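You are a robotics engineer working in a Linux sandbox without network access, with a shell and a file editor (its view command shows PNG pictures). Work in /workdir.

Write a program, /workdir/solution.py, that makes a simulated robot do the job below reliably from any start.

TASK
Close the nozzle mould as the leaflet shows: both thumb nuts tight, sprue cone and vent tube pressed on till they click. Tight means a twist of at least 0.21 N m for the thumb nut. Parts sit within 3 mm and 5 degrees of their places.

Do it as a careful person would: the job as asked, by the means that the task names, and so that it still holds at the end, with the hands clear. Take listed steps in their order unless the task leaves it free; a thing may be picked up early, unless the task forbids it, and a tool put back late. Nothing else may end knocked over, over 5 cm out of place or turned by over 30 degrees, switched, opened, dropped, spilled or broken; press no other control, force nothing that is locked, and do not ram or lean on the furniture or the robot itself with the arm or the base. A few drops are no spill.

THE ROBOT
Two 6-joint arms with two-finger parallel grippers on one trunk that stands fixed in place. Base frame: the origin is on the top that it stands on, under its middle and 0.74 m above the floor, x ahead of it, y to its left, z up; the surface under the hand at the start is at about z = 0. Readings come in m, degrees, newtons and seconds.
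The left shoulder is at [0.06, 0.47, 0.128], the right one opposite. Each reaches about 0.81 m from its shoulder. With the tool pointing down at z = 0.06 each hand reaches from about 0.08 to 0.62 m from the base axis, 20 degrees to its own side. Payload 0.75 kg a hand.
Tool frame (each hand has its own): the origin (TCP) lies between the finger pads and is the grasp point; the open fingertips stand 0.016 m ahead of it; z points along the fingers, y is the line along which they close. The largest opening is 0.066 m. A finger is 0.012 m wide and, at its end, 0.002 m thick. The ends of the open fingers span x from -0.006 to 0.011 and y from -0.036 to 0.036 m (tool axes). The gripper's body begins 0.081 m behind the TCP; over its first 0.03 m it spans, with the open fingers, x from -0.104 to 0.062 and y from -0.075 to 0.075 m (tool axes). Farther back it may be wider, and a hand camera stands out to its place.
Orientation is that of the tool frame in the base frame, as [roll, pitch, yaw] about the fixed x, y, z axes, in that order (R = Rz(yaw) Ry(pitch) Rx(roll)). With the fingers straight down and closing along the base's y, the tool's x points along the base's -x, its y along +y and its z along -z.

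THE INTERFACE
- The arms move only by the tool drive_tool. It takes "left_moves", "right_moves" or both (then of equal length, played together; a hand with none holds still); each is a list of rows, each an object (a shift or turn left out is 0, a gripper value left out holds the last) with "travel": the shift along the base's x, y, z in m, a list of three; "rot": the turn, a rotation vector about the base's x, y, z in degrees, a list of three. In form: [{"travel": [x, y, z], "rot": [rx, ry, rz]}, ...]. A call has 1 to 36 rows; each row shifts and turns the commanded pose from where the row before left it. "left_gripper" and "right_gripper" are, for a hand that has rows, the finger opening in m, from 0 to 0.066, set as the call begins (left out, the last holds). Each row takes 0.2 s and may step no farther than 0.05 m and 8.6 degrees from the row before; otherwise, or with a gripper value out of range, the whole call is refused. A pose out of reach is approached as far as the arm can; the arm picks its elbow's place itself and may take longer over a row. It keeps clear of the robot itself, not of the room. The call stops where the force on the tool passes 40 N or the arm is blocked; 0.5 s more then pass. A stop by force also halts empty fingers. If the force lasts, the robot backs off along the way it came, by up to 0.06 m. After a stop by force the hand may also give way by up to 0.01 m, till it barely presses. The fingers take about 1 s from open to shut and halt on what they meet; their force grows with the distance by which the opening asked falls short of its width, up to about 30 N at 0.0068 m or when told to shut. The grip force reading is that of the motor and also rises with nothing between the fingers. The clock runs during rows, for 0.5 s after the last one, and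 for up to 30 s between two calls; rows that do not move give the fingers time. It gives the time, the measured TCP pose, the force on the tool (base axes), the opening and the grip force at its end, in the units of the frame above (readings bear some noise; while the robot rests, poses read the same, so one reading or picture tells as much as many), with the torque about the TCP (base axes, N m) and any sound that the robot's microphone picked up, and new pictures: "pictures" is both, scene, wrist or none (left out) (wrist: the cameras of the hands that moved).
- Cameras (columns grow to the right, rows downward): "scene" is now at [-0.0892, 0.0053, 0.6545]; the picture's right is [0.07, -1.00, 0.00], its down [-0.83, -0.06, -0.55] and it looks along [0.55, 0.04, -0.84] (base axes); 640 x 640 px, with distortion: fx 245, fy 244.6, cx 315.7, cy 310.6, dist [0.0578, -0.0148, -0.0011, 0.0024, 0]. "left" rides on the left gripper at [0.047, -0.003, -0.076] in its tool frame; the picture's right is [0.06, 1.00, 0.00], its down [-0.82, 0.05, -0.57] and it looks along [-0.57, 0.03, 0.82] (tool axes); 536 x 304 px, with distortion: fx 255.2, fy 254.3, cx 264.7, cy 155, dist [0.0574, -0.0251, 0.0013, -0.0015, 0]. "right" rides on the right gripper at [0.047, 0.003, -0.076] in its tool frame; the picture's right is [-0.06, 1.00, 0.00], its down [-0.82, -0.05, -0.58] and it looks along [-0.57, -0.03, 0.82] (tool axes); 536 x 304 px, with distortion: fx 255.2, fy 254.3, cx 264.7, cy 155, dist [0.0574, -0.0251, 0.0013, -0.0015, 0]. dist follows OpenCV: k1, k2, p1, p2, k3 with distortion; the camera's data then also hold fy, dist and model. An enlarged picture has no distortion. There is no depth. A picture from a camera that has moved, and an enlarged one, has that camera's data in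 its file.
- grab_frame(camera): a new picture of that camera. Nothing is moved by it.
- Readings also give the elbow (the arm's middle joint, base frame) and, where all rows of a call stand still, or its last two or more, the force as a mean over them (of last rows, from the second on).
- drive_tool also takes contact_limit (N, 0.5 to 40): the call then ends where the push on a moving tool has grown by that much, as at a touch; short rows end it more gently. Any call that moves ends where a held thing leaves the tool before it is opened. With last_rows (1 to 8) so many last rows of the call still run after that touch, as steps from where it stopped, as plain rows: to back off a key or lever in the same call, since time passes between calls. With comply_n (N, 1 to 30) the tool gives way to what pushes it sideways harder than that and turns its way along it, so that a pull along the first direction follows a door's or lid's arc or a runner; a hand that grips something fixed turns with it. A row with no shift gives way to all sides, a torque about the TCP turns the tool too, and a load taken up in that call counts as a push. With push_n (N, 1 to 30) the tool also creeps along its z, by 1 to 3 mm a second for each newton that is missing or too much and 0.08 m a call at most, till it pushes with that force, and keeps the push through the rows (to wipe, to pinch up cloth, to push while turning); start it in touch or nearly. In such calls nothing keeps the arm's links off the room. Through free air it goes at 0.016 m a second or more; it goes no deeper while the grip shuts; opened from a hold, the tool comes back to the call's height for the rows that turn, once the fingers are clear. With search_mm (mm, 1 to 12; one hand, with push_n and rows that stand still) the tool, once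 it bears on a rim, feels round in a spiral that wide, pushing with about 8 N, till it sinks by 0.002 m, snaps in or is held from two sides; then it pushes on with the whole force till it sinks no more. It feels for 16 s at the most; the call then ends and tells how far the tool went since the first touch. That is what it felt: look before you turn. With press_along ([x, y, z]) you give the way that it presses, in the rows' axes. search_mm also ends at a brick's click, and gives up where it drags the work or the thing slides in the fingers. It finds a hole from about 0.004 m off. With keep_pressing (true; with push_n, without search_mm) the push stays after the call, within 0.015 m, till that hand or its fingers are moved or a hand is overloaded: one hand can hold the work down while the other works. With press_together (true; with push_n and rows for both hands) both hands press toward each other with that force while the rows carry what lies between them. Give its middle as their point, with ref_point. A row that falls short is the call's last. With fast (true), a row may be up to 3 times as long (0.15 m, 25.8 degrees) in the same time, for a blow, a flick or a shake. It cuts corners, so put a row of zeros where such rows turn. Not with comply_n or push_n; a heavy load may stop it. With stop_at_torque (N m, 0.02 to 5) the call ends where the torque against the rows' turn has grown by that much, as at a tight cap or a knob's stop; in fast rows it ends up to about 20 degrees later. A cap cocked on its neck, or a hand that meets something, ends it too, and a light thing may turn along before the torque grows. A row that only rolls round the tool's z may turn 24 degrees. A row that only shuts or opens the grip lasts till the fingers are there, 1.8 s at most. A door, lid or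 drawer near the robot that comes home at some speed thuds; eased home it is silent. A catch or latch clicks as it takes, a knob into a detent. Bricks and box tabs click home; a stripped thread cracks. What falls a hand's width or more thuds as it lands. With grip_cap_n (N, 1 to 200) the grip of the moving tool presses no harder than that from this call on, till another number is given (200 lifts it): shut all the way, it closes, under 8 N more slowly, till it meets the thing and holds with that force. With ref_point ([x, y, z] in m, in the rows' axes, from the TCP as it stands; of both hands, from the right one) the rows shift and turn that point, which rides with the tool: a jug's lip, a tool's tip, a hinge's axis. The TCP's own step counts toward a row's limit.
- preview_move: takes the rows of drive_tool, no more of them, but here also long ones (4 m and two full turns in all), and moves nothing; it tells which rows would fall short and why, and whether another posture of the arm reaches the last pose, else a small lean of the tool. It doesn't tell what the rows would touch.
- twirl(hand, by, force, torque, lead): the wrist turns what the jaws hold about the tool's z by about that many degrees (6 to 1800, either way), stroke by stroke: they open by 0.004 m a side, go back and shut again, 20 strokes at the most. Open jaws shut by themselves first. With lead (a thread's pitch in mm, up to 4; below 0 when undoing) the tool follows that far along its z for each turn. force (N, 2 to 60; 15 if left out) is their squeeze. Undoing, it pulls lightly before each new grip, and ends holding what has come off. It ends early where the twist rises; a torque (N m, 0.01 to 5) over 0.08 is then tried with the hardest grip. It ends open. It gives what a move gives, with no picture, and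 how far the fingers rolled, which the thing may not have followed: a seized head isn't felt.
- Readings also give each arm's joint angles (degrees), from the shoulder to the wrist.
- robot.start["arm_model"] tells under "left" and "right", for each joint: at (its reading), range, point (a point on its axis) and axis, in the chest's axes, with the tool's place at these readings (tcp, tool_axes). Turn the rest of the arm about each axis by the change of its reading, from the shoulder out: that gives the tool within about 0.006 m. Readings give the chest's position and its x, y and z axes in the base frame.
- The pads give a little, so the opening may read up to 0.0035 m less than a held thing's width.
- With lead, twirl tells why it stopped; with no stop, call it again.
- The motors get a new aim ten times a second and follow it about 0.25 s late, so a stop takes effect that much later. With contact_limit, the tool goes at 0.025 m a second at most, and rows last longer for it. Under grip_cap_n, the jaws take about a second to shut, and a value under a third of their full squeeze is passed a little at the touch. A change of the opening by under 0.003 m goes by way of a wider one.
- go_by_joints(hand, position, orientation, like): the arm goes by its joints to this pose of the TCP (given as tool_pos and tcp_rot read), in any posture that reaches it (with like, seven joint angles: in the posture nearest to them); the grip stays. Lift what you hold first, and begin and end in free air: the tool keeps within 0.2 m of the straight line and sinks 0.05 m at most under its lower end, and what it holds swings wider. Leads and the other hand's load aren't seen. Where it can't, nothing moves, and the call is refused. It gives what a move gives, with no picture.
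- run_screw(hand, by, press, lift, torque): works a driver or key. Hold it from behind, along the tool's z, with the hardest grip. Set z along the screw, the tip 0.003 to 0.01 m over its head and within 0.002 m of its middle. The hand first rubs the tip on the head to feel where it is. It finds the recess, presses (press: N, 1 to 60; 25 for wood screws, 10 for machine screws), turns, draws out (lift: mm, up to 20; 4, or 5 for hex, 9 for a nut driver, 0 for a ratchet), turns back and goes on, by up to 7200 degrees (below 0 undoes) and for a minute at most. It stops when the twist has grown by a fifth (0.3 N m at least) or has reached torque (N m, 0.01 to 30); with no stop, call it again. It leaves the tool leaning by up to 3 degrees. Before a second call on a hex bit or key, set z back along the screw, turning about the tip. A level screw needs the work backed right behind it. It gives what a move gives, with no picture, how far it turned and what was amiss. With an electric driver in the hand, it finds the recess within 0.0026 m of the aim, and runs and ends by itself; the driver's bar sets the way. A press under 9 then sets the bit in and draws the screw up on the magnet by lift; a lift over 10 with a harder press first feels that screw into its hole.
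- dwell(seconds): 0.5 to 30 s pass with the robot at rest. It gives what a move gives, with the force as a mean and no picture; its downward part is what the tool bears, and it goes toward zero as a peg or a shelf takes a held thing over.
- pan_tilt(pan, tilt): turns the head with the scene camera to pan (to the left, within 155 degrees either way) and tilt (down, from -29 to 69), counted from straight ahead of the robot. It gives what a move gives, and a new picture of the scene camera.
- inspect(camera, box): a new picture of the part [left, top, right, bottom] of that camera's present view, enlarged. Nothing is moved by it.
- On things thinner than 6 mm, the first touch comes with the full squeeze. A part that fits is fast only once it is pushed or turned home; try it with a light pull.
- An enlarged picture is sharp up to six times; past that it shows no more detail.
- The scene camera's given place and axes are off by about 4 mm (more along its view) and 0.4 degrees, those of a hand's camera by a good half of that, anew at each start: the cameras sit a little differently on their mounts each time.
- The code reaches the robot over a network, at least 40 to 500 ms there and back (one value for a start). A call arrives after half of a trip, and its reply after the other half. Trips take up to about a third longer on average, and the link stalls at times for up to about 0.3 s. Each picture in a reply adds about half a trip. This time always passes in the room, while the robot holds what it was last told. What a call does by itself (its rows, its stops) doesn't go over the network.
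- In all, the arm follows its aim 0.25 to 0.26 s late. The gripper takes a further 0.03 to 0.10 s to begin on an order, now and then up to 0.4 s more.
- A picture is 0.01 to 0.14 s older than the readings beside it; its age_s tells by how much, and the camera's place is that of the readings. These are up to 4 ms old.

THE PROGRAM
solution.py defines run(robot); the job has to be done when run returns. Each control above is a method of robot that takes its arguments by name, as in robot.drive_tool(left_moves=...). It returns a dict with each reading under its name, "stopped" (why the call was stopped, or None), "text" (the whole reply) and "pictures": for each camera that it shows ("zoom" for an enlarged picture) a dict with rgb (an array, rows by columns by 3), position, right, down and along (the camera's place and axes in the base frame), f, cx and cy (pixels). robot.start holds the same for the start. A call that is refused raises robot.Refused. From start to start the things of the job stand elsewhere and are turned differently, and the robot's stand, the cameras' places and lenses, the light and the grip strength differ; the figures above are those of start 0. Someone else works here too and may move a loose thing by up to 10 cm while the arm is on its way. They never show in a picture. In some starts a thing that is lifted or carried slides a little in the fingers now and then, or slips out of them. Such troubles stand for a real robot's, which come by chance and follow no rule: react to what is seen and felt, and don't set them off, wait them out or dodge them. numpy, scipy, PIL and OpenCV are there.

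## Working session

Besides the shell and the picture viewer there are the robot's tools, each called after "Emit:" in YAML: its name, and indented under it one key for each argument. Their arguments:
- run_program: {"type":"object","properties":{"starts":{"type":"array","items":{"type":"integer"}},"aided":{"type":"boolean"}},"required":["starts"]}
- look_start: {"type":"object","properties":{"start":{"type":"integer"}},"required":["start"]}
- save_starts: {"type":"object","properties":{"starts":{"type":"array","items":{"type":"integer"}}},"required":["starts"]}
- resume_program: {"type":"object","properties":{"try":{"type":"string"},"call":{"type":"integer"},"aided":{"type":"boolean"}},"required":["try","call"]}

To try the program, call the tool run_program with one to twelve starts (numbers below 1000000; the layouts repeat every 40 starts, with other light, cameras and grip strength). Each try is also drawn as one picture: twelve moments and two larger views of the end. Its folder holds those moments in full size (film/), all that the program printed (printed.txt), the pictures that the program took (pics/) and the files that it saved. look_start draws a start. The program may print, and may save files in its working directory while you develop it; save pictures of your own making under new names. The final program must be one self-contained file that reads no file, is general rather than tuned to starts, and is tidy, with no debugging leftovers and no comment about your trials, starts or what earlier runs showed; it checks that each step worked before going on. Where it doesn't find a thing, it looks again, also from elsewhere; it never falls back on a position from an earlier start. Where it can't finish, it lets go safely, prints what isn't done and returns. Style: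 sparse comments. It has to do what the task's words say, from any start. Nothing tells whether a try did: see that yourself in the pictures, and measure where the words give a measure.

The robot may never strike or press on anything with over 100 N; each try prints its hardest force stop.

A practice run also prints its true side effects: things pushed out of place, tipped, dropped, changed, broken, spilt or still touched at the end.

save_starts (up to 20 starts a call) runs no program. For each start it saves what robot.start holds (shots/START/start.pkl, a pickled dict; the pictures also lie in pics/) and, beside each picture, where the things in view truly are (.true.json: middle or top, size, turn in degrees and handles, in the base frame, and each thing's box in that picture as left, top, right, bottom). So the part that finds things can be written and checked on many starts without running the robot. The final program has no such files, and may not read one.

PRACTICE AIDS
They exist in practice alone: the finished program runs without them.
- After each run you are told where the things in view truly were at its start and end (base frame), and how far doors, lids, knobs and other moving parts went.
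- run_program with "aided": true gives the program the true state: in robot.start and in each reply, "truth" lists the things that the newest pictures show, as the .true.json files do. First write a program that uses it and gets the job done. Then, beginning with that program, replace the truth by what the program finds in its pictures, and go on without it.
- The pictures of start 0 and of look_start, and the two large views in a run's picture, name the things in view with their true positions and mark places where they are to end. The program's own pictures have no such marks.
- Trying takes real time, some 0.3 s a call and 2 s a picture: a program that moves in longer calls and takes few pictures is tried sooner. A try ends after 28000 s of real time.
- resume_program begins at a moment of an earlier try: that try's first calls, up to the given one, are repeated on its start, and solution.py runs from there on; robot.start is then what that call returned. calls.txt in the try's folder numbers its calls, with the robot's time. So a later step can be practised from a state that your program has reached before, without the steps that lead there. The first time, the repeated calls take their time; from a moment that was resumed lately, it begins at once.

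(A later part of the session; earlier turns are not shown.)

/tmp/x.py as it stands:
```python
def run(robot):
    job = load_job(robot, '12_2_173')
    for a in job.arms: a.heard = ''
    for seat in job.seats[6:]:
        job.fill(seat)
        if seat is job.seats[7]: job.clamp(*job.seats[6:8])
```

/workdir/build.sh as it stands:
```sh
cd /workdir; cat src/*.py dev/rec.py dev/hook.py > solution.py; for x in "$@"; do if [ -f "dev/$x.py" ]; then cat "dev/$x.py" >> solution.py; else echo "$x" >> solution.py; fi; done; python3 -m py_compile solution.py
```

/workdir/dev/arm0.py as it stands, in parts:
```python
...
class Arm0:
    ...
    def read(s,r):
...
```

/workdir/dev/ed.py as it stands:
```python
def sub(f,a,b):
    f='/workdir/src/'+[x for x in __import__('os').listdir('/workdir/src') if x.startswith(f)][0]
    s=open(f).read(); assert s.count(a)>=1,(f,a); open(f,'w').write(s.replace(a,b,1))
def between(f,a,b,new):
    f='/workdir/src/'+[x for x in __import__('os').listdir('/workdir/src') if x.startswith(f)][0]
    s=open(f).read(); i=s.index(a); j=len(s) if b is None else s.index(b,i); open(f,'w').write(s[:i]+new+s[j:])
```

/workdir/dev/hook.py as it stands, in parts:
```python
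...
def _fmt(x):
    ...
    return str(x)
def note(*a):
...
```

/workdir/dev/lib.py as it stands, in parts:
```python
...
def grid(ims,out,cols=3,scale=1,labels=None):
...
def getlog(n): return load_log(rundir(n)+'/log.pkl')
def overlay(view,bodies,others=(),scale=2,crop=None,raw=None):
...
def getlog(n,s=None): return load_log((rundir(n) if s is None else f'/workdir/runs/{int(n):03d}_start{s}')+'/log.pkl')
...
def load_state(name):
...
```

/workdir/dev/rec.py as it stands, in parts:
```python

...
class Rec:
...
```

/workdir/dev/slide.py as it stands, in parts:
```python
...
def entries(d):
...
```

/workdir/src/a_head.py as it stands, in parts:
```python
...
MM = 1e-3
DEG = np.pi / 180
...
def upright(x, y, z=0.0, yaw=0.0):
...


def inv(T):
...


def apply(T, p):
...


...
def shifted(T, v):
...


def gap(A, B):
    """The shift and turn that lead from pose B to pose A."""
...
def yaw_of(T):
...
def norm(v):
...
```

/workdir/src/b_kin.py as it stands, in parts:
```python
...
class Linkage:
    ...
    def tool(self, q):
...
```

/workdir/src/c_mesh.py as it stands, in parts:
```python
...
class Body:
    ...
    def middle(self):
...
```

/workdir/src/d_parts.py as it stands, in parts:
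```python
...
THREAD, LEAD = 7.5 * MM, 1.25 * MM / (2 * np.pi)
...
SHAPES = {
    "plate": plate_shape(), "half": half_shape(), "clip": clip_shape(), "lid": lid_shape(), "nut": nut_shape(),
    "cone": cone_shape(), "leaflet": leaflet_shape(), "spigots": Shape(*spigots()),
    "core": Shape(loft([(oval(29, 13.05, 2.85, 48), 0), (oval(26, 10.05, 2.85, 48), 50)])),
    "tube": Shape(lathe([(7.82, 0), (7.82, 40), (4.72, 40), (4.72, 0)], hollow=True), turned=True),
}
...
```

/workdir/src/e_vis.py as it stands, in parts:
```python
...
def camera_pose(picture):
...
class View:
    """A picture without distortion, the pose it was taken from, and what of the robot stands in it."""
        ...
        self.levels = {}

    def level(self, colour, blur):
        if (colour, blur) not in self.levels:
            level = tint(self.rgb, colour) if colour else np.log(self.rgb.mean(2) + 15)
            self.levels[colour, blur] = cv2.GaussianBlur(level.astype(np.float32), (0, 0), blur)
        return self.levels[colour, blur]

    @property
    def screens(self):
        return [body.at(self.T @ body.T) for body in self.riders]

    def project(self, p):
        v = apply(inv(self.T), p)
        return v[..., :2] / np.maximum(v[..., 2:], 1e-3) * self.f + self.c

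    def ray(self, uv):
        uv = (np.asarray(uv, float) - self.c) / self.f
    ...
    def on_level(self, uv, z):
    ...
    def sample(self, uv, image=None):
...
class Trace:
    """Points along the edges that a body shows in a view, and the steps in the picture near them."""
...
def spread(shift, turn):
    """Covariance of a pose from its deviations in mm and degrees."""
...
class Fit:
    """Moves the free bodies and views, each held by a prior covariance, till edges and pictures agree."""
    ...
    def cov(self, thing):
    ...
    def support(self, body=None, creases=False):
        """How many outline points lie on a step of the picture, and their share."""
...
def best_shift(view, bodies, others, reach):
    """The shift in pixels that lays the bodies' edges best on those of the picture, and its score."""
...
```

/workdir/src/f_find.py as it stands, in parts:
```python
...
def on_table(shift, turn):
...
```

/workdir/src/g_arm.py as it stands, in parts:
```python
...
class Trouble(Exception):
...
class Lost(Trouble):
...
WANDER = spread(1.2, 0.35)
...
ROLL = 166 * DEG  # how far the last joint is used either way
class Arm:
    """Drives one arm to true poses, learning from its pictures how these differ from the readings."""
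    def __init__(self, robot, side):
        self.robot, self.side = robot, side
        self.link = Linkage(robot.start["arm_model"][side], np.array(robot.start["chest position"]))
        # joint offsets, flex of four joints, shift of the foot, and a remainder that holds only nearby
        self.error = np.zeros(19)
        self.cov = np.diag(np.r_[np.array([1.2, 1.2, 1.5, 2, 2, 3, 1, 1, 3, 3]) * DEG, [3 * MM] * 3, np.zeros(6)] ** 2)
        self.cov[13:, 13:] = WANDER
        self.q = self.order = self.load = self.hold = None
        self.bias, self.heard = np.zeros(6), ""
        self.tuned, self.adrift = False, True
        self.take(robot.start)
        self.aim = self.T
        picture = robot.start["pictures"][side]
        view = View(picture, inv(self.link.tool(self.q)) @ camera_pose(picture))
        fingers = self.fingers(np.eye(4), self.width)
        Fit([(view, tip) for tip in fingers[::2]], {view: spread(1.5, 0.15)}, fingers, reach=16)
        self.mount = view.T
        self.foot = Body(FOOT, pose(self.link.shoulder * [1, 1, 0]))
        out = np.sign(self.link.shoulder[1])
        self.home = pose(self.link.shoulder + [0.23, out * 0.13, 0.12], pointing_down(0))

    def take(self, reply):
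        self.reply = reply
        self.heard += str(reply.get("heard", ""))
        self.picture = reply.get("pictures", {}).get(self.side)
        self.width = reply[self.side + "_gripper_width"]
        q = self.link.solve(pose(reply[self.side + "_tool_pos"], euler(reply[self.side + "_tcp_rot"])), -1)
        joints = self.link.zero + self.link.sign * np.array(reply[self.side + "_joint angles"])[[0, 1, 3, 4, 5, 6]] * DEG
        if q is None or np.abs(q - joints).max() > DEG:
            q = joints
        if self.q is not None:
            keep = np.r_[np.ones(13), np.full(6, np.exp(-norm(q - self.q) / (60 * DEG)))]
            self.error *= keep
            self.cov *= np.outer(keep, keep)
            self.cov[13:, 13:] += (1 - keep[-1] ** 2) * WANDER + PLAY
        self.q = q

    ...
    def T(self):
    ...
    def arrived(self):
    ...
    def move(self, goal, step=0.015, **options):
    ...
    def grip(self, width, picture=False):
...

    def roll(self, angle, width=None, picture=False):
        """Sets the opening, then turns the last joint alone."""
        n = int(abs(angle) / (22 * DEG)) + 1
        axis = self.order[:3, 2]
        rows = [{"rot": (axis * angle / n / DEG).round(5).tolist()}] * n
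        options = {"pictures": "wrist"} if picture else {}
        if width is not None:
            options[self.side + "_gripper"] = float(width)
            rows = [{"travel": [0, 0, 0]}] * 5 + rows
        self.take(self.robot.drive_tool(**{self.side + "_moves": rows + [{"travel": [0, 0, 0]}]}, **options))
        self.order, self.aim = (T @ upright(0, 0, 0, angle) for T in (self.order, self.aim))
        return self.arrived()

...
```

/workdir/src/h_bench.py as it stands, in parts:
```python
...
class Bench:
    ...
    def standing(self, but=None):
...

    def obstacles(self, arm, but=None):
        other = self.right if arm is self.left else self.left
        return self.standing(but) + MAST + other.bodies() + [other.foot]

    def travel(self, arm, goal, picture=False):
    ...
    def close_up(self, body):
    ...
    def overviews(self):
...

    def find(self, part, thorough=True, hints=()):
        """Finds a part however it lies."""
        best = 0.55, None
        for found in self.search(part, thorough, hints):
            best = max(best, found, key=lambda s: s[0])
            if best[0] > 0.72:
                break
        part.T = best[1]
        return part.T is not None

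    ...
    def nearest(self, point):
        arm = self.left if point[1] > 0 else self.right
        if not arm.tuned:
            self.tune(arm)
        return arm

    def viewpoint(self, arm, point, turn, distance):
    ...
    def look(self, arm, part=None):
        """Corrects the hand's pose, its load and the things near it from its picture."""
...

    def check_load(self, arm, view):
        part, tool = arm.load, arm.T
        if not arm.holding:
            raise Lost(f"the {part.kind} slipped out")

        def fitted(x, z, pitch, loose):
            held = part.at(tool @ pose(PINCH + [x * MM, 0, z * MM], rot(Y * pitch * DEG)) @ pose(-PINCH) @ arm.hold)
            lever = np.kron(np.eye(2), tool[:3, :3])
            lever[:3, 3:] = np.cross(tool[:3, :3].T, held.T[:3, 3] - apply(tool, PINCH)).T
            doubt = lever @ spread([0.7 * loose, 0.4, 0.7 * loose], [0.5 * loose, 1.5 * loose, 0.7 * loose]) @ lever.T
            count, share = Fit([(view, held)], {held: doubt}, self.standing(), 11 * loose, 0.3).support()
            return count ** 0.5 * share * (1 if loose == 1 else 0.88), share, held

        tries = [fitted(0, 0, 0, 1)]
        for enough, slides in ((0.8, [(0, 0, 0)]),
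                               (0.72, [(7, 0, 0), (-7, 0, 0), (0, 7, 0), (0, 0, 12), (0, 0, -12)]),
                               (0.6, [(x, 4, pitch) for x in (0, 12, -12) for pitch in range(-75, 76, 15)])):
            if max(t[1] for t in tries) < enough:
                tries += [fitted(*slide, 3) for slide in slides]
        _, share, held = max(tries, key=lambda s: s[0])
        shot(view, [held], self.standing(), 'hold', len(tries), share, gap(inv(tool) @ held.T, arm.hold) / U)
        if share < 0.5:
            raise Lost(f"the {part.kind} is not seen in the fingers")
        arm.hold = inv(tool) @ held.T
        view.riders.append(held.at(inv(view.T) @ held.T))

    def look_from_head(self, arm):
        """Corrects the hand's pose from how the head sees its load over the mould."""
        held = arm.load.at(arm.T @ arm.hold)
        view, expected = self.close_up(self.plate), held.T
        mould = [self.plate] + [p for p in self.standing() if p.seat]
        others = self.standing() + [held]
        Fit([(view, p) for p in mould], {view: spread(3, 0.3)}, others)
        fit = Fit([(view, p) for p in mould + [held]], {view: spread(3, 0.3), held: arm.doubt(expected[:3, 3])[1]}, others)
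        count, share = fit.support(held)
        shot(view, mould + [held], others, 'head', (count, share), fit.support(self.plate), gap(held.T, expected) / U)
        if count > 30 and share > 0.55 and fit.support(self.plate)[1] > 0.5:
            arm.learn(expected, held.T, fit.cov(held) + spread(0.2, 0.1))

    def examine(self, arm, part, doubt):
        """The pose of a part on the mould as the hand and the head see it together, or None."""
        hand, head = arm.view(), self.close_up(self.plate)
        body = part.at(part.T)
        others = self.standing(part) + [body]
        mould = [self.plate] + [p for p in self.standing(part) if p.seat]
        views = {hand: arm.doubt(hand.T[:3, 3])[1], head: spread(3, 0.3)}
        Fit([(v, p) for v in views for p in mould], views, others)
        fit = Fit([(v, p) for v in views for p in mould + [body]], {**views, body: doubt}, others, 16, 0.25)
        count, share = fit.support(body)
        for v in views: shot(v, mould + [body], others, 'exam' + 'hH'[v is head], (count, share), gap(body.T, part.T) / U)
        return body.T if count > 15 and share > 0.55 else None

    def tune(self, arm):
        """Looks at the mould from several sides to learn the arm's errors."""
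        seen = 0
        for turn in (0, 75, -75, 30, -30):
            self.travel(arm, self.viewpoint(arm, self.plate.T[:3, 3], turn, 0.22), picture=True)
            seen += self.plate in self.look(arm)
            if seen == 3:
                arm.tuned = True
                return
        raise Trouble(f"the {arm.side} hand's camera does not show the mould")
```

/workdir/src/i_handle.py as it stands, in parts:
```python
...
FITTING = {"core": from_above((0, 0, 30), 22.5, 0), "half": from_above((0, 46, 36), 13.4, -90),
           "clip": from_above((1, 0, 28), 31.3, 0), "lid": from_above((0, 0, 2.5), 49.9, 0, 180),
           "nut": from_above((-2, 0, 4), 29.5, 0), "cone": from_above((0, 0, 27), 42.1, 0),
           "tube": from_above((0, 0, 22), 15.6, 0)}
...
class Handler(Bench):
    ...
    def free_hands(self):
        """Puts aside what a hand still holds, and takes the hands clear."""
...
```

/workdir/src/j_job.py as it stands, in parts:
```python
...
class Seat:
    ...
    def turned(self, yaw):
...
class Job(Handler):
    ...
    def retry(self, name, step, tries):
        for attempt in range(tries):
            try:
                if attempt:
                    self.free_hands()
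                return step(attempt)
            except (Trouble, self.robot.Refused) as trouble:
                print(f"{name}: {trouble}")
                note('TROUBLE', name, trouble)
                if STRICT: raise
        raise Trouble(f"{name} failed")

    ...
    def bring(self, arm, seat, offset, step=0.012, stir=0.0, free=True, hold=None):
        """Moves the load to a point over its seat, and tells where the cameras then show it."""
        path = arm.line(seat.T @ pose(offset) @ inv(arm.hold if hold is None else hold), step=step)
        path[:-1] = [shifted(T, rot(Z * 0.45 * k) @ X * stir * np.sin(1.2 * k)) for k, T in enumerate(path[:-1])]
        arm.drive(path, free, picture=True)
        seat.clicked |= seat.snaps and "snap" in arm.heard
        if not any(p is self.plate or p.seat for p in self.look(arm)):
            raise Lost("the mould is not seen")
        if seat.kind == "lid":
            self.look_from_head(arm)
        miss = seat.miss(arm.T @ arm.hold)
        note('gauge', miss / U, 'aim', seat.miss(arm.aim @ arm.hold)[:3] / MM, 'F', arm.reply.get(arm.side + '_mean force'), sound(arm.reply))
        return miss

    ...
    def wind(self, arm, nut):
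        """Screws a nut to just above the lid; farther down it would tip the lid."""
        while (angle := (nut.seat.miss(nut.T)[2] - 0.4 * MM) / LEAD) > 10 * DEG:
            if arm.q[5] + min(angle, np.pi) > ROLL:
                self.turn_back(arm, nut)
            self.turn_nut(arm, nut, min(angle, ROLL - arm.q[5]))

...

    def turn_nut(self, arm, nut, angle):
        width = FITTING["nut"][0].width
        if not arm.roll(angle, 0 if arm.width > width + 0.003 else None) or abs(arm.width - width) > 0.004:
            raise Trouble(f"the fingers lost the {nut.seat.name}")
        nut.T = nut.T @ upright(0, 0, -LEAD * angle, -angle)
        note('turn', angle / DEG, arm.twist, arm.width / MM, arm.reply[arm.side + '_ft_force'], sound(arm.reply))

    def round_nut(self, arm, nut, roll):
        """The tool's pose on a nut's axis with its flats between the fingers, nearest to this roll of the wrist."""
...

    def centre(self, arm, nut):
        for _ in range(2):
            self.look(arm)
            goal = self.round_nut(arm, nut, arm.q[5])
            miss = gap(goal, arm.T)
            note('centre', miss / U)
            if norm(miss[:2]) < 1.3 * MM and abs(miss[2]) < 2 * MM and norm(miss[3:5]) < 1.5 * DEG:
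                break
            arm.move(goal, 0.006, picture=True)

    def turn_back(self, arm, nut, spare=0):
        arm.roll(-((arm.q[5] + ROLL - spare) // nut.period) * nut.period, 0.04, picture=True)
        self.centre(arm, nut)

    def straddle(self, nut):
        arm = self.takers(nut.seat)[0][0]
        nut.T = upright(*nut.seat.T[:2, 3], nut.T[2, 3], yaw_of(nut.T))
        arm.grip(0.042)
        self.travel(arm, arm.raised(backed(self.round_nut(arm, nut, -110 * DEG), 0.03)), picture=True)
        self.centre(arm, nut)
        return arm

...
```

View /tmp/m.png

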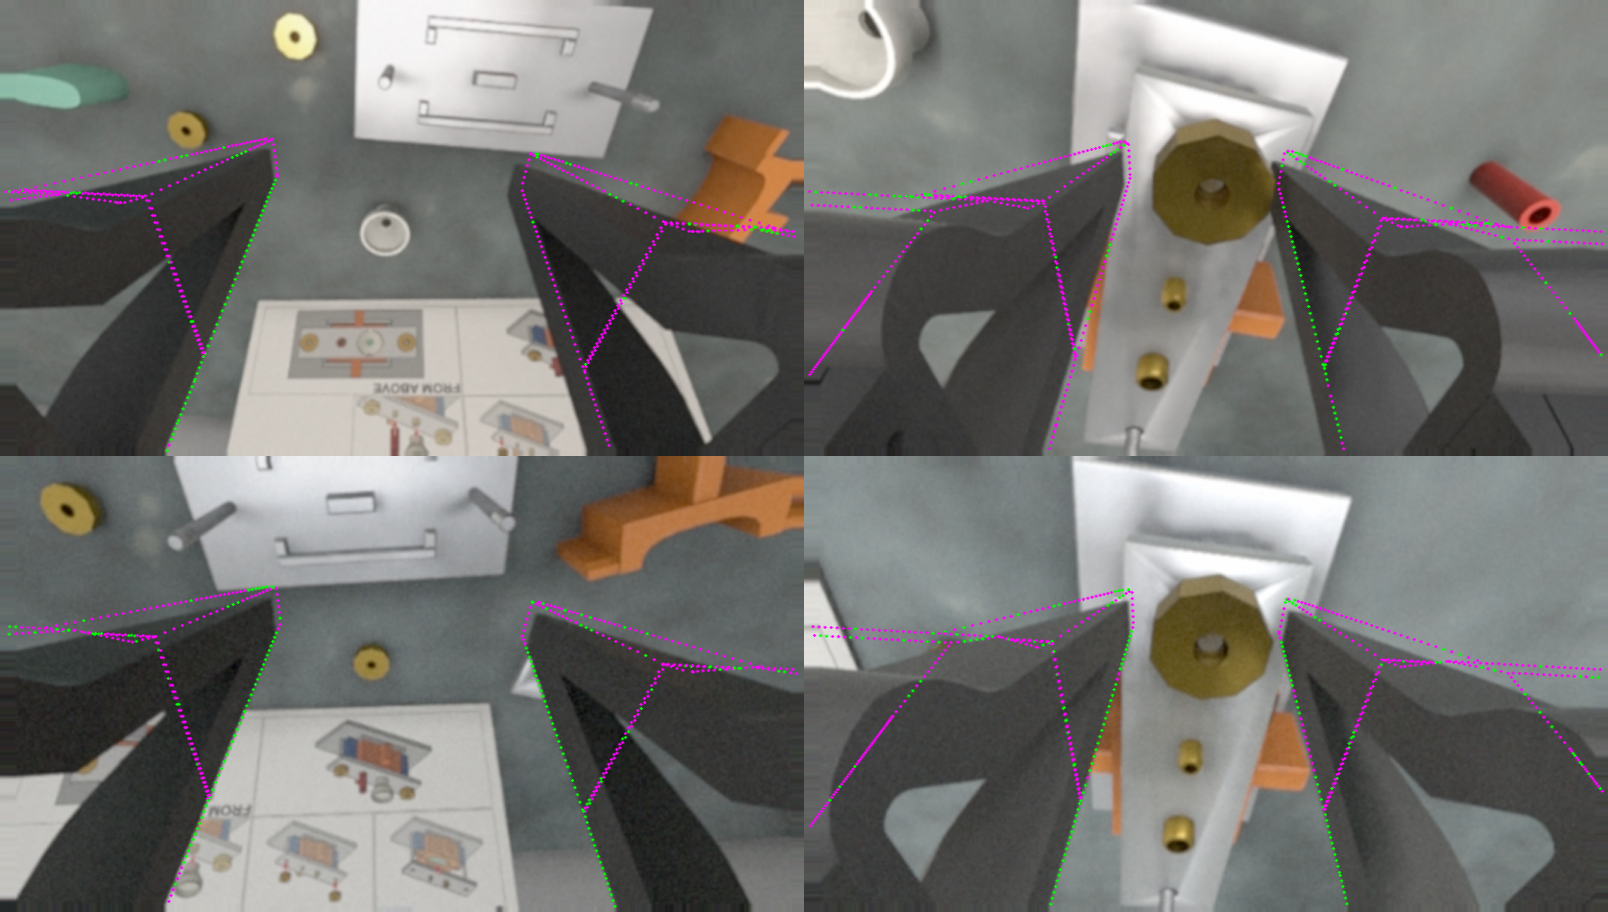

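```bash
cd /workdir && cat > dev/t_mount.py <<'E'
exec(open('dev/lib.py').read())
sys.path.insert(0,'dev')
from slide import entries
starts={int(d.split('/')[1]):pickle.load(open(d,'rb')) for d in glob.glob('shots/*/start.pkl')}
for d in glob.glob('runs/02[1-9]_*'):
    r=next(entries(d))[4]
    for v in r['pictures'].values(): v['rgb']=cv2.imdecode(v['rgb'],1)
    starts[int(d.split('start')[-1])]=r
res=[]
for s,r in sorted(starts.items()):
    class R: start=r
    for side in ('left','right'):
        t0=time.time(); a=Arm(R,side); dt=time.time()-t0
        nom=inv(a.link.tool(a.q))@camera_pose(r['pictures'][side])
        v=View(r['pictures'][side],a.mount); F=a.fingers(np.eye(4),a.width)
        n,sh=Fit([(v,t) for t in F[::2]],{},F,1).support()
        res.append((sh,s,side,gap(a.mount,nom)/U))
res.sort(key=lambda x:x[0])
for x in res[:16]: print(_fmt(x))
g=np.array([x[3] for x in res]); print(len(g),g.mean(0),g.std(0),abs(g-g.mean(0)).max(0),np.percentile([x[0] for x in res],[10,50,90]),dt)
E
python3 dev/t_mount.py
python3 - <<'E'
exec(open('dev/ed.py').read())
between('g_','        picture = robot.start["pictures"][side]\n','        self.foot = Body','''        self.mount = self.find_mount(robot.start["pictures"][side])
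''')
sub('g_','''    def take(self, reply):''','''    def find_mount(self, picture):
        """The camera's pose on the hand, from how it sees the fingers."""
        given, fingers, tries = inv(self.link.tool(self.q)) @ camera_pose(picture), self.fingers(np.eye(4), self.width), []
        view = View(picture)
        for shift in product((-4, 0, 4), (-3, 0, 3), (-5, -1, 3)):
            view.T = shifted(given, np.array(shift) * MM)
            fit = Fit([(view, tip) for tip in fingers[::2]], {view: spread(2.5, 0.15)}, fingers, reach=16)
            tries.append((fit.support()[1], view.T))
        return max(tries, key=lambda s: s[0])[1]

    def take(self, reply):''')
E
time python3 dev/t_mount.py
```

```text
[0.18 28 left [-0.12 0.56 -1.7 -0.00 0.02 -0.02]]
[0.21 46 right [-3.6 -0.14 -0.56 0.01 -0.05 0.00]]
[0.22 3 right [-0.50 0.55 -2.7 -0.06 -0.01 0.09]]
[0.23 42 right [-0.71 1.3 -1.4 -0.01 -0.02 -0.03]]
[0.24 46 left [0.49 -0.25 -0.12 0.01 0.01 -0.02]]
[0.25 60 left [-2.1 -1.2 -0.85 -0.02 0.01 0.15]]
[0.27 56 left [-0.13 -1.3 -0.26 0.03 -0.04 0.00]]
[0.30 1 left [-0.37 0.26 -1.2 0.02 -0.01 -0.04]]
[0.30 2 right [0.61 -0.41 -1.6 0.01 0.01 0.01]]
[0.32 68 right [-0.77 -2.5 -3.8 0.02 -0.01 0.08]]
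[0.33 67 left [-0.08 -0.91 -2.2 0.01 -0.01 -0.01]]
[0.36 13 left [-0.91 1.1 -1.7 -0.11 -0.03 0.17]]
[0.37 18 left [0.35 -0.15 -2.5 -0.05 0.01 0.08]]
[0.41 51 left [-0.50 0.10 -0.34 -0.04 0.01 0.02]]
[0.42 79 right [2.4 -0.50 -2.4 -0.02 0.06 0.01]]
[0.42 39 right [-1.1 -0.65 -2.0 0.01 -0.01 0.02]]
150 [-0.3 -0.  -1.5 -0.  -0.   0. ] [1.8 1.3 1.5 0.1 0.1 0.1] [4.4 3.5 4.7 0.2 0.2 0.3] [0.4 1.  1. ] 0.039467811584472656
[0.56 38 left [0.54 -2.4 -2.2 0.03 0.04 -0.03]]
[0.59 32 left [0.66 1.7 1.4 -0.01 0.08 0.02]]
[0.69 46 right [-3.1 2.3 4.9 -0.15 0.00 0.30]]
[0.71 12 right [-2.4 -0.31 3.8 -0.05 0.06 0.08]]
[0.73 41 left [-2.0 0.21 1.7 -0.02 -0.01 -0.01]]
[0.74 19 left [0.50 1.2 -4.2 -0.16 -0.00 0.30]]
[0.77 56 right [-0.72 -3.8 1.1 0.07 -0.04 -0.06]]
[0.77 60 left [-1.8 0.50 1.1 -0.06 -0.00 0.05]]
[0.78 29 left [-3.2 1.7 4.0 -0.05 -0.00 -0.01]]
[0.79 3 left [-1.1 -0.01 -0.20 0.11 0.03 -0.15]]
[0.79 45 left [-0.96 -0.51 0.68 -0.12 -0.04 0.10]]
[0.82 46 left [1.7 1.1 2.0 -0.05 0.04 0.12]]
[0.83 79 left [-3.2 -1.5 1.9 -0.04 0.10 0.03]]
[0.83 6 left [0.46 0.74 0.51 -0.05 -0.06 0.09]]
[0.89 52 left [-1.5 -0.40 3.6 -0.02 -0.03 -0.03]]
[0.94 58 right [-0.52 2.6 -0.86 -0.03 -0.12 0.06]]
150 [ 0.   0.  -0.4 -0.  -0.   0. ] [1.8 1.4 2.3 0.1 0.1 0.1] [4.5 3.8 5.5 0.2 0.2 0.3] [0.9 1.  1. ] 0.9009735584259033
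real	2m23.369s
user	2m21.906s
sys	0m0.866s
```

```bash
cd /workdir && cat > /tmp/u.py <<'E'
exec(open('dev/t_mount.py').read().split('res=[]')[0])
ims=[]
for s,side in ((38,'left'),(32,'left'),(46,'right'),(12,'right'),(41,'left'),(19,'left')):
    r=starts[s]
    class R: start=r
    a=Arm(R,side); print(a.width,r['pictures'][side]['f'])
    v=View(r['pictures'][side],a.mount); F=a.fingers(np.eye(4),a.width)
    ims.append(overlay(v,F[::2],F,1.5,raw=gam(v.rgb.clip(0,255)))[110:])
grid(ims,'/tmp/m.png',2)
E
python3 /tmp/u.py
```

```text
0.0659 255.2
0.0661 255.2
0.066 255.2
0.0659 255.2
0.066 255.2
0.066 255.2
```

View /tmp/m.png

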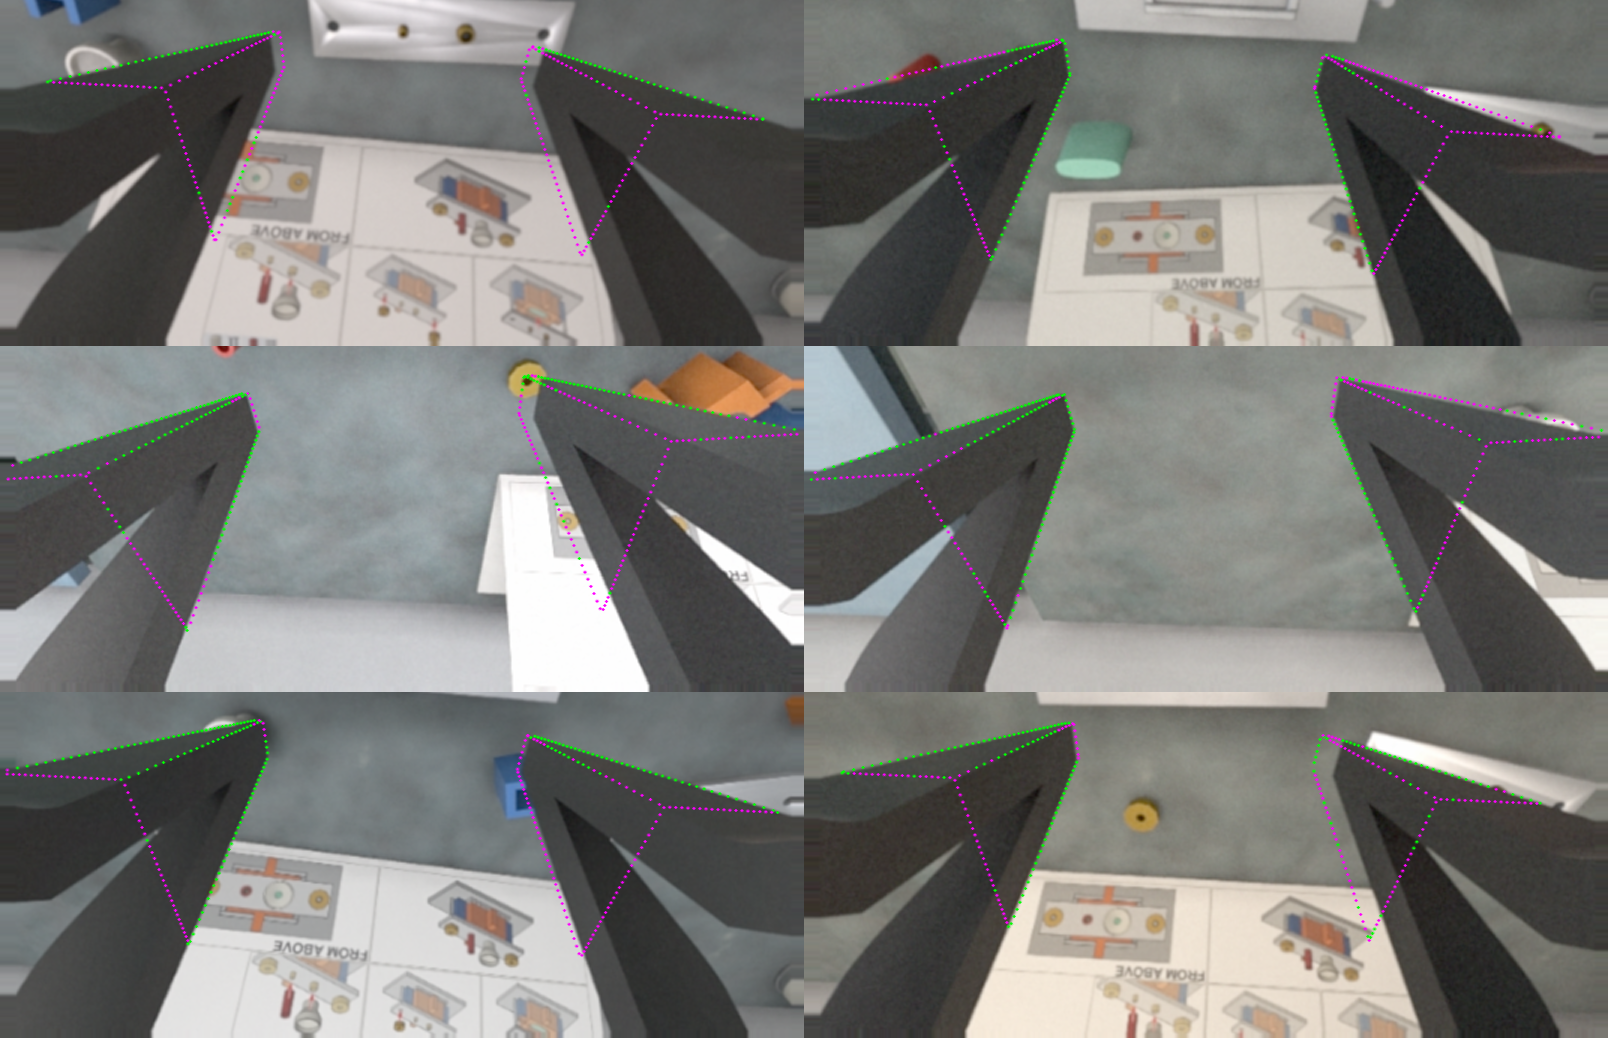

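```bash
cd /workdir && python3 - <<'E'
exec(open('dev/ed.py').read())
between('g_','        given, fingers, tries =','    def take(self, reply)','''        view = View(picture, inv(self.link.tool(self.q)) @ camera_pose(picture))
        fingers, level, score = self.fingers(np.eye(4), self.width), view.level(None, 1.5), 0
        shifts = np.mgrid[-8:8.1:0.8, -7.2:7.3:0.8, -10:10.1].reshape(3, -1).T * MM
        for tip in fingers[::2]:
            t = Trace(view, tip, fingers, spacing=8)
            uv, out = view.project(apply(tip.T, t.local[t.rim])[:, None] - shifts), t.across[t.rim, None] * 2
            score += np.tanh(3 * (view.sample(uv + out, level) - view.sample(uv - out, level))).sum(0)
        view.T = shifted(view.T, shifts[np.argmax(score)])
        Fit([(view, tip) for tip in fingers[::2]], {view: spread(1.5, 0.15)}, fingers, reach=4)
        return view.T

''')
E
time python3 dev/t_mount.py
```

```text
[0.94 6 right [-1.2 0.38 -2.8 0.10 -0.14 -0.13]]
[0.95 58 right [-0.56 2.6 -0.85 -0.02 -0.09 0.06]]
[0.96 7 left [-2.3 3.2 -1.2 0.04 -0.08 -0.12]]
[0.96 33 right [-1.0 1.1 1.0 0.06 -0.07 -0.08]]
[0.96 50 left [0.34 1.8 -5.0 -0.06 -0.06 0.07]]
[0.96 70 left [-1.3 1.0 -1.4 -0.03 -0.09 -0.03]]
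[0.96 48 left [-0.41 -0.28 1.4 -0.03 -0.05 -0.06]]
[0.96 76 left [0.85 0.50 2.4 0.11 0.05 -0.17]]
[0.97 16 left [-1.6 1.7 5.1 -0.07 0.02 -0.01]]
[0.97 29 left [-3.6 1.3 5.4 0.02 -0.04 -0.12]]
[0.97 33 left [0.29 1.2 -0.22 0.07 -0.05 -0.11]]
[0.97 73 left [-1.1 1.6 -0.73 0.03 0.00 -0.07]]
[0.97 14 left [3.1 -2.3 1.9 0.04 0.07 -0.10]]
[0.97 76 right [-2.5 -0.27 -0.19 0.04 -0.10 -0.02]]
[0.97 60 left [-2.8 -0.44 4.6 0.10 -0.02 -0.21]]
[0.97 35 left [2.6 -0.27 -3.3 0.04 0.01 -0.04]]
150 [-0.1 -0.  -0.  -0.  -0.  -0. ] [1.9 1.4 2.7 0.1 0.  0.1] [ 4.6  3.8 10.5  0.2  0.1  0.3] [1. 1. 1.] 0.11461448669433594
real	0m17.745s
user	0m16.757s
sys	0m2.473s
```

```bash
cd /workdir && cat src/f_find.py | sed -n 1,75p; grep -h "gauge" runs/023_start5[0-4]/notes.txt | grep -B1 snap | cut -c1-150 | head -30
```

```text
# ---------------------------------------------------------------- finding things

def on_table(shift, turn):
    return spread([shift, shift, 0.05], [0.02, 0.02, turn])


def within_reach(p):
    x, y = p[..., 0], p[..., 1]
    return (x > -0.08) & (x < 0.76) & (y > -0.56) & (y < 0.72) & (np.hypot(x, y) > 0.068)


def patches(view, part, known):
    """Where the picture has the part's colour and no known thing explains it: mask, valid pixels, patches."""
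    ground = view.on_level(np.stack(np.meshgrid(*map(np.arange, view.size)), -1), 0.0)
    free = within_reach(ground) & (view.silhouette(view.screens) == 0)
    rivals = [b for b in known if part.colour in (None, b.colour) or b.kind == "leaflet"]
    rivals += [Body(SHAPES["spigots"], b.T) for b in known if b.kind == "lid"]
    free &= cv2.dilate(view.silhouette(rivals), np.ones((5, 5), np.uint8)) == 0
    if part.colour or not free.any():
        mask = tint(view.rgb, part.colour) * free
    else:
        grey = view.rgb.min(2)
        table = np.median(grey[free])
        table = np.clip(cv2.medianBlur(grey.astype(np.uint8), 101), 0.8 * table, 1.25 * table)
        mask = np.clip((grey / table - 1.2) / 0.25, 0, 1) * free
    solid = cv2.morphologyEx((mask > 0.4).astype(np.uint8), cv2.MORPH_CLOSE, np.ones((3, 3), np.uint8))
    _, _, boxes, centres = cv2.connectedComponentsWithStats(solid)
    found = []
    for k in 1 + np.argsort(-boxes[1:, 4])[:12]:
        seed = view.on_level(centres[k], min(part.shape.middle[2], 0.025))
        scale = view.f / ((seed - view.T[:3, 3]) @ view.T[:3, 2])
        if boxes[k, 4] > 0.1 * np.prod((part.shape.high - part.shape.low)[:2]) * scale ** 2:
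            found.append((seed, boxes[k]))
    return mask, free.astype(np.float32), found


def sightings(view, part, known):
    """Rough poses of a part standing on the table, the likeliest first."""
    mask, free, seeds = patches(view, part, known)
    found = []
    for seed, box in seeds:
        yaws = np.arange(0, part.period, (5 if part.colour is None else 10) * DEG)
        if part.kind == "leaflet":
            yaws = np.arange(-120, -59, 4) * DEG
        for _ in range(2):
            score, T = max((overlap(view, part, seed, yaw, mask, free, box) for yaw in yaws), key=lambda s: s[0])
            seed, yaws = apply(T, part.shape.middle), yaw_of(T) + np.arange(-6, 7, 2) * DEG
        found.append((score, T))
    return [T for score, T in sorted(found, key=lambda s: -s[0]) if score > 0.15]


def overlap(view, part, seed, yaw, mask, free, box):
    """Slides the part's silhouette over a patch of the mask; gives the best agreement and its pose."""
    T = upright(seed[0], seed[1], 0, yaw) @ pose(-part.shape.middle * [1, 1, 0])
    shadow = view.silhouette([part.at(T)])
    halo = cv2.dilate(shadow, np.ones((7, 7), np.uint8))
    x, y, w, h = cv2.boundingRect(halo)
    if not w:
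        return 0.0, T
    inside, ring = (m[y:y + h, x:x + w].astype(np.float32) for m in (shadow, halo - shadow))
    corner = np.array([box[0] - w, box[1] - h])
    mask, free = (cv2.warpAffine(m.astype(np.float32), np.c_[np.eye(2), -corner], (int(box[2]) + 2 * w, int(box[3]) + 2 * h))
                  for m in (mask, free))
    hit, seen, spill = (cv2.matchTemplate(a, b, cv2.TM_CCORR) for a, b in ((mask, inside), (free, inside), (mask, ring)))
    score = hit / (0.8 * seen + 0.2 * inside.sum()) - spill / max(ring.sum(), 1)
    _, best, _, place = cv2.minMaxLoc(score)
    p = np.r_[seed[:2], min(part.shape.middle[2], 0.02)]
    return best, shifted(T, view.on_level(view.project(p) + corner + place - [x, y], p[2]) - p)


def turned(body, degrees):
    middle = pose(body.shape.middle)
    return body.at(body.T @ middle @ upright(0, 0, 0, degrees * DEG) @ inv(middle))
437 gauge [-0.05 0.73 2.3 -0.17 -0.02 0.35] aim [-0.18 0.04 2.1] F [0.79 -1.2 2.7] []
438 gauge [0.04 0.26 0.21 -0.06 -0.16 0.12] aim [0.06 0.06 -2.0] F [-2.0 1.8 5.2] [heard: snap]
--
469 gauge [-0.09 0.60 1.8 -0.43 0.07 -0.04] aim [0.01 0.02 -2.0] F [-1.4 1.6 3.4] []
470 gauge [-0.28 -0.07 0.81 -0.48 0.03 -0.31] aim [0.13 0.24 -6.1] F [-0.69 0.82 16.0] [heard: snap]
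--
412 gauge [-0.47 0.61 4.0 0.46 6.9 0.53] aim [-3.8 0.31 2.5] F [2.4 -1.0 9.9] []
413 gauge [-0.19 0.11 0.45 -0.08 -0.37 0.31] aim [0.55 -0.02 -2.0] F [2.9 -2.9 4.1] [heard: snap]
--
445 gauge [-0.54 0.61 2.4 -0.22 0.04 -0.01] aim [0.06 0.13 1.9] F [-2.5 3.3 0.23] []
446 gauge [-0.58 -0.15 1.3 -0.33 -0.06 -0.04] aim [0.11 0.06 -2.0] F [0.61 -1.2 8.0] [heard: snap]
--
440 gauge [0.05 0.13 1.6 0.02 -0.09 -0.10] aim [-0.08 -0.01 2.0] F [0.79 -0.80 2.7] []
441 gauge [-0.06 0.10 0.45 0.02 -0.58 -0.14] aim [0.05 0.12 -2.0] F [1.4 -1.2 11.2] [heard: snap]
--
456 gauge [-0.34 -0.63 17.4 -0.05 -0.10 0.13] aim [-0.00 -0.01 14.0] F [1.4 -1.8 3.0] []
457 gauge [-0.76 0.12 2.0 -0.20 -0.19 -0.12] aim [0.05 -0.03 2.0] F [0.64 -1.6 4.4] [heard: snap]
--
511 gauge [0.31 0.29 1.4 -0.11 0.18 -0.12] aim [0.04 0.03 -2.0] F [1.9 -1.9 3.5] []
512 gauge [0.14 0.18 0.32 -0.14 -0.52 -0.07] aim [0.29 0.08 -5.9] F [1.3 -1.2 13.8] [heard: snap]
--
544 gauge [-0.39 -0.21 3.2 -0.20 0.23 -0.12] aim [-0.04 0.01 2.1] F [1.3 -1.6 2.7] []
545 gauge [-0.25 0.15 1.5 -0.22 0.13 -0.14] aim [0.02 0.01 -2.0] F [1.5 -2.5 10.9] [heard: snap]
--
381 gauge [-0.11 -0.36 3.0 0.05 0.43 0.11] aim [-0.44 -0.00 2.1] F [0.04 0.12 2.1] []
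382 gauge [0.00 0.19 0.43 -0.05 -0.46 0.23] aim [0.28 -0.02 -1.9] F [2.4 -2.2 7.6] [heard: snap]
--
398 gauge [-0.35 -0.32 2.5 -0.15 0.12 -0.53] aim [-0.21 0.16 2.1] F [0.18 -0.80 4.3] []
399 gauge [-0.67 -0.06 1.7 -0.11 0.03 -0.09] aim [0.10 0.07 -2.0] F [0.14 -0.64 12.4] [heard: snap]
```

```bash
cd /workdir && python3 - <<'E'
exec(open('dev/ed.py').read())
sub('g_','-10:10.1]','-13:13.1]')
between('g_','    def roll(self','    @property\n    def twist','''    def roll(self, angle, width=None, picture=False, lead=0.0):
        """Sets the opening, then turns the last joint alone; on a thread it bears down, to keep the work still."""
        n, axis, sink = int(abs(angle) / (22 * DEG)) + 1, self.order[:3, 2], lead * angle
        rest, down, up = ({"travel": (axis * way).round(7).tolist()} for way in (0, 0.004, sink - 0.004))
        rows = [{"rot": (axis * angle / n / DEG).round(5).tolist()}] * n
        options = {"pictures": "wrist"} if picture else {}
        if lead:
            rows = [down, rest] + rows + [rest, up]
        if width is not None:
            options[self.side + "_gripper"] = float(width)
            rows = [rest] * 5 + rows
        self.take(self.robot.drive_tool(**{self.side + "_moves": rows + [rest]}, **options))
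        self.order, self.aim = (T @ upright(0, 0, sink, angle) for T in (self.order, self.aim))
        return self.arrived()

''')
sub('g_','''        self.error = np.zeros(19)
        self.cov = np.diag(np.r_[np.array([1.2, 1.2, 1.5, 2, 2, 3, 1, 1, 3, 3]) * DEG, [3 * MM] * 3, np.zeros(6)] ** 2)
        self.cov[13:, 13:] = WANDER
''','''        self.error = np.zeros(19)
        self.distrust()
''')
sub('g_','''        self.bias, self.heard = np.zeros(6), ""
        self.tuned, self.adrift = False, True
''','''        self.bias, self.heard, self.adrift = np.zeros(6), "", True
''')
sub('g_','''    def find_mount(self''','''    def distrust(self):
        self.cov = np.diag(np.r_[np.array([1.2, 1.2, 1.5, 2, 2, 3, 1, 1, 3, 3]) * DEG, [3 * MM] * 3, np.zeros(6)] ** 2)
        self.cov[13:, 13:] = WANDER
        self.tuned = False

    def find_mount(self''')
sub('j_','''    def turn_nut(self, arm, nut, angle):
        width = FITTING["nut"][0].width
        if not arm.roll(angle, 0 if arm.width > width + 0.003 else None) or abs(arm.width - width) > 0.004:''','''    def turn_nut(self, arm, nut, angle, lead=0.0):
        width = FITTING["nut"][0].width
        if not arm.roll(angle, 0 if arm.width > width + 0.003 else None, lead=lead) or abs(arm.width - width) > 0.004:''')
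sub('j_','min(angle, ROLL - arm.q[5]))','min(angle, ROLL - arm.q[5]), LEAD)')
between('j_','    def centre(self','    def turn_back','''    def centre(self, arm, nut):
        for slack in (1, 1, 1.2, 1.5, 2, 2.5):
            self.look_at_mould(arm, nut)
            goal = self.round_nut(arm, nut, arm.q[5])
            miss = gap(goal, arm.T) / slack
            note('centre', miss * slack / U)
            if norm(miss[:2]) < 1.3 * MM and abs(miss[2]) < 2 * MM and norm(miss[3:5]) < 1.5 * DEG:
                return
            arm.move(goal, 0.006, picture=True)
        raise Trouble(f"the fingers do not come round the {nut.seat.name}")

''')
sub('j_','''        if not any(p is self.plate or p.seat for p in self.look(arm)):
            raise Lost("the mould is not seen")
''','''        self.look_at_mould(arm)
''')
sub('j_','''                    self.free_hands()
                return step''','''                    self.free_hands()
                if attempt and self.left.tuned:
                    self.follow_mould()
                return step''')
sub('h_','''    def obstacles(self''','''    def mould(self, but=None):
        return [p for p in self.standing(but) if p is self.plate or p.seat]

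    def obstacles(self''')
sub('h_','mould = [self.plate] + [p for p in self.standing() if p.seat]\n        others = self.standing() + [held]','mould, others = self.mould(), self.standing() + [held]')
sub('h_','''        others = self.standing(part) + [body]
        mould = [self.plate] + [p for p in self.standing(part) if p.seat]
''','''        mould, others = self.mould(part), self.standing(part) + [body]
''')
sub('h_','''    def check_load(self''','''    def look_at_mould(self, arm, part=None):
        if not set(self.look(arm, part)) & set(self.mould()):
            raise Lost("the mould is not seen")

    def check_load(self''')
sub('h_','''    def find(self, part''','''    def follow_mould(self):
        """Sees whether the mould has slid; if so, the arms learn their errors anew."""
        next(self.overviews())
        view, plate, mould = self.close_up(self.plate), self.plate, self.mould()
        eye, tries = view.T, []
        for turn in (0, -5, 5):
            view.T = turned(plate, turn).T @ inv(plate.T) @ eye
            uv = view.project(plate.middle) + best_shift(view, mould, self.standing(), 45)[0]
            view.T = shifted(view.T, plate.middle - view.on_level(uv, plate.middle[2]))
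            fit = Fit([(view, p) for p in mould], {view: on_table(20, 4)}, self.standing())
            tries.append((fit.support()[1], eye @ inv(view.T)))
        share, slide = max(tries, key=lambda s: s[0])
        note('FOLLOW', share, gap(slide @ plate.T, plate.T) / U)
        if share > 0.6 and norm(apply(slide, plate.hull) - plate.hull).max() > 4 * MM:
            for p in mould:
                p.T = upright(*(slide @ p.T)[:2, 3], p.T[2, 3], yaw_of(slide @ p.T))
            for arm in self.arms:
                arm.distrust()

    def find(self, part''')
sub('h_','''        if not arm.tuned:
            self.tune(arm)
''','''        self.tune(arm)
''')
sub('i_','''        if not arm.tuned:
            self.tune(arm)
''','''        self.tune(arm)
''')
between('h_','        seen = 0\n        for turn in (0, 75',None,'''        seen, turns = 0, [-30, 30, -75, 75, 0]
        while not arm.tuned:
            if not turns:
                raise Trouble(f"the {arm.side} hand's camera does not show the mould")
            self.travel(arm, self.viewpoint(arm, self.plate.T[:3, 3], turns.pop(), 0.22), picture=True)
            seen += self.plate in self.look(arm)
            arm.tuned = seen == 3
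''')
sub('j_','''        nut.T = upright(*nut.seat.T[:2, 3], nut.T[2, 3], yaw_of(nut.T))
        arm.grip(0.042)''','''        nut.T = upright(*nut.seat.T[:2, 3], nut.T[2, 3], yaw_of(nut.T))
        self.tune(arm)
        arm.grip(0.042)''')
sub('j_','if attempt and self.left.tuned:','if attempt and self.mould():')
E
sh build.sh; export OMP_NUM_THREADS=1; sed -n 250,260p runs/023_start56/calls.txt; (python3 dev/replay.py 23 56 253 & python3 dev/replay.py 23 53 $(grep "=====" runs/023_start53/notes.txt | awk '{print $1}' | sed -n '3p;6p;10p'); wait); grep "=====" runs/023_start53/notes.txt; ls states | grep ^23
```

```text
250 699.3 s drive_tool
251 700.4 s go_by_joints
252 702.1 s drive_tool
253 704.1 s drive_tool
254 711.4 s drive_tool
255 713.7 s drive_tool
256 714.8 s pan_tilt
257 715.1 s inspect
258 718.0 s drive_tool
259 720.1 s drive_tool
260 726.5 s drive_tool
right nut: the fingers lost the right nut
far half: the left arm was stopped on its way: stopped in row 9 (left hand): the held thing left the tool; the commanded pose is now the measured one
right clip: the right arm was stopped on its way: stopped in row 9 (right hand): the held thing left the tool; the commanded pose is now the measured one
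right nut: the nut is not where it was
22 ===== core 54.7
39 ===== far half 103.4
51 ===== far half 129.8
108 ===== near half 314.4
125 ===== right clip 364.5
137 ===== right clip 396.7
188 ===== left clip 547.7
206 ===== lid 601.1
231 ===== right nut 664.4
240 ===== right nut 690.3
313 ===== left nut 922.6
481 ===== sprue cone 1272.8
516 ===== vent tube 1383.2
23_53_137.pkl
23_53_240.pkl
23_53_51.pkl
23_56_253.pkl
```

```bash
cd /workdir && python3 dev/replay.py 23 56 256 && python3 - <<'E'
exec(open('dev/lib.py').read())
def note(*a): print(*[_fmt(x) for x in a])
L=getlog(23,56)
class R:
    def pan_tilt(self,**k): return L[256][4]
    def inspect(self,**k): return L[257][4]
job=load_state('23_56_256'); job.robot=R(); job.plate.shape=SHAPES['plate']
for a in job.arms: a.aim=a.home
t=time.time(); job.follow_mould(); print(time.time()-t,job.left.tuned); job.follow_mould()
print([(t['centre'],t['yaw']) for t in L[257][4]['truth'] if 'lid' in t['name'] or 'plate' in t['name']])
E
```

```text
right nut: the fingers lost the right nut
FOLLOW 0.69 [-8.4 -6.2 -0.30 -0.01 0.03 -2.0]
1.2018826007843018 False
FOLLOW 0.70 [-0.03 -0.01 -0.30 -0.01 0.03 -0.00]
[([0.321, 0.143, 0.08], -93.0)]
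```

```bash
cd /workdir; sh build.sh && echo ok
```

```text
ok
```

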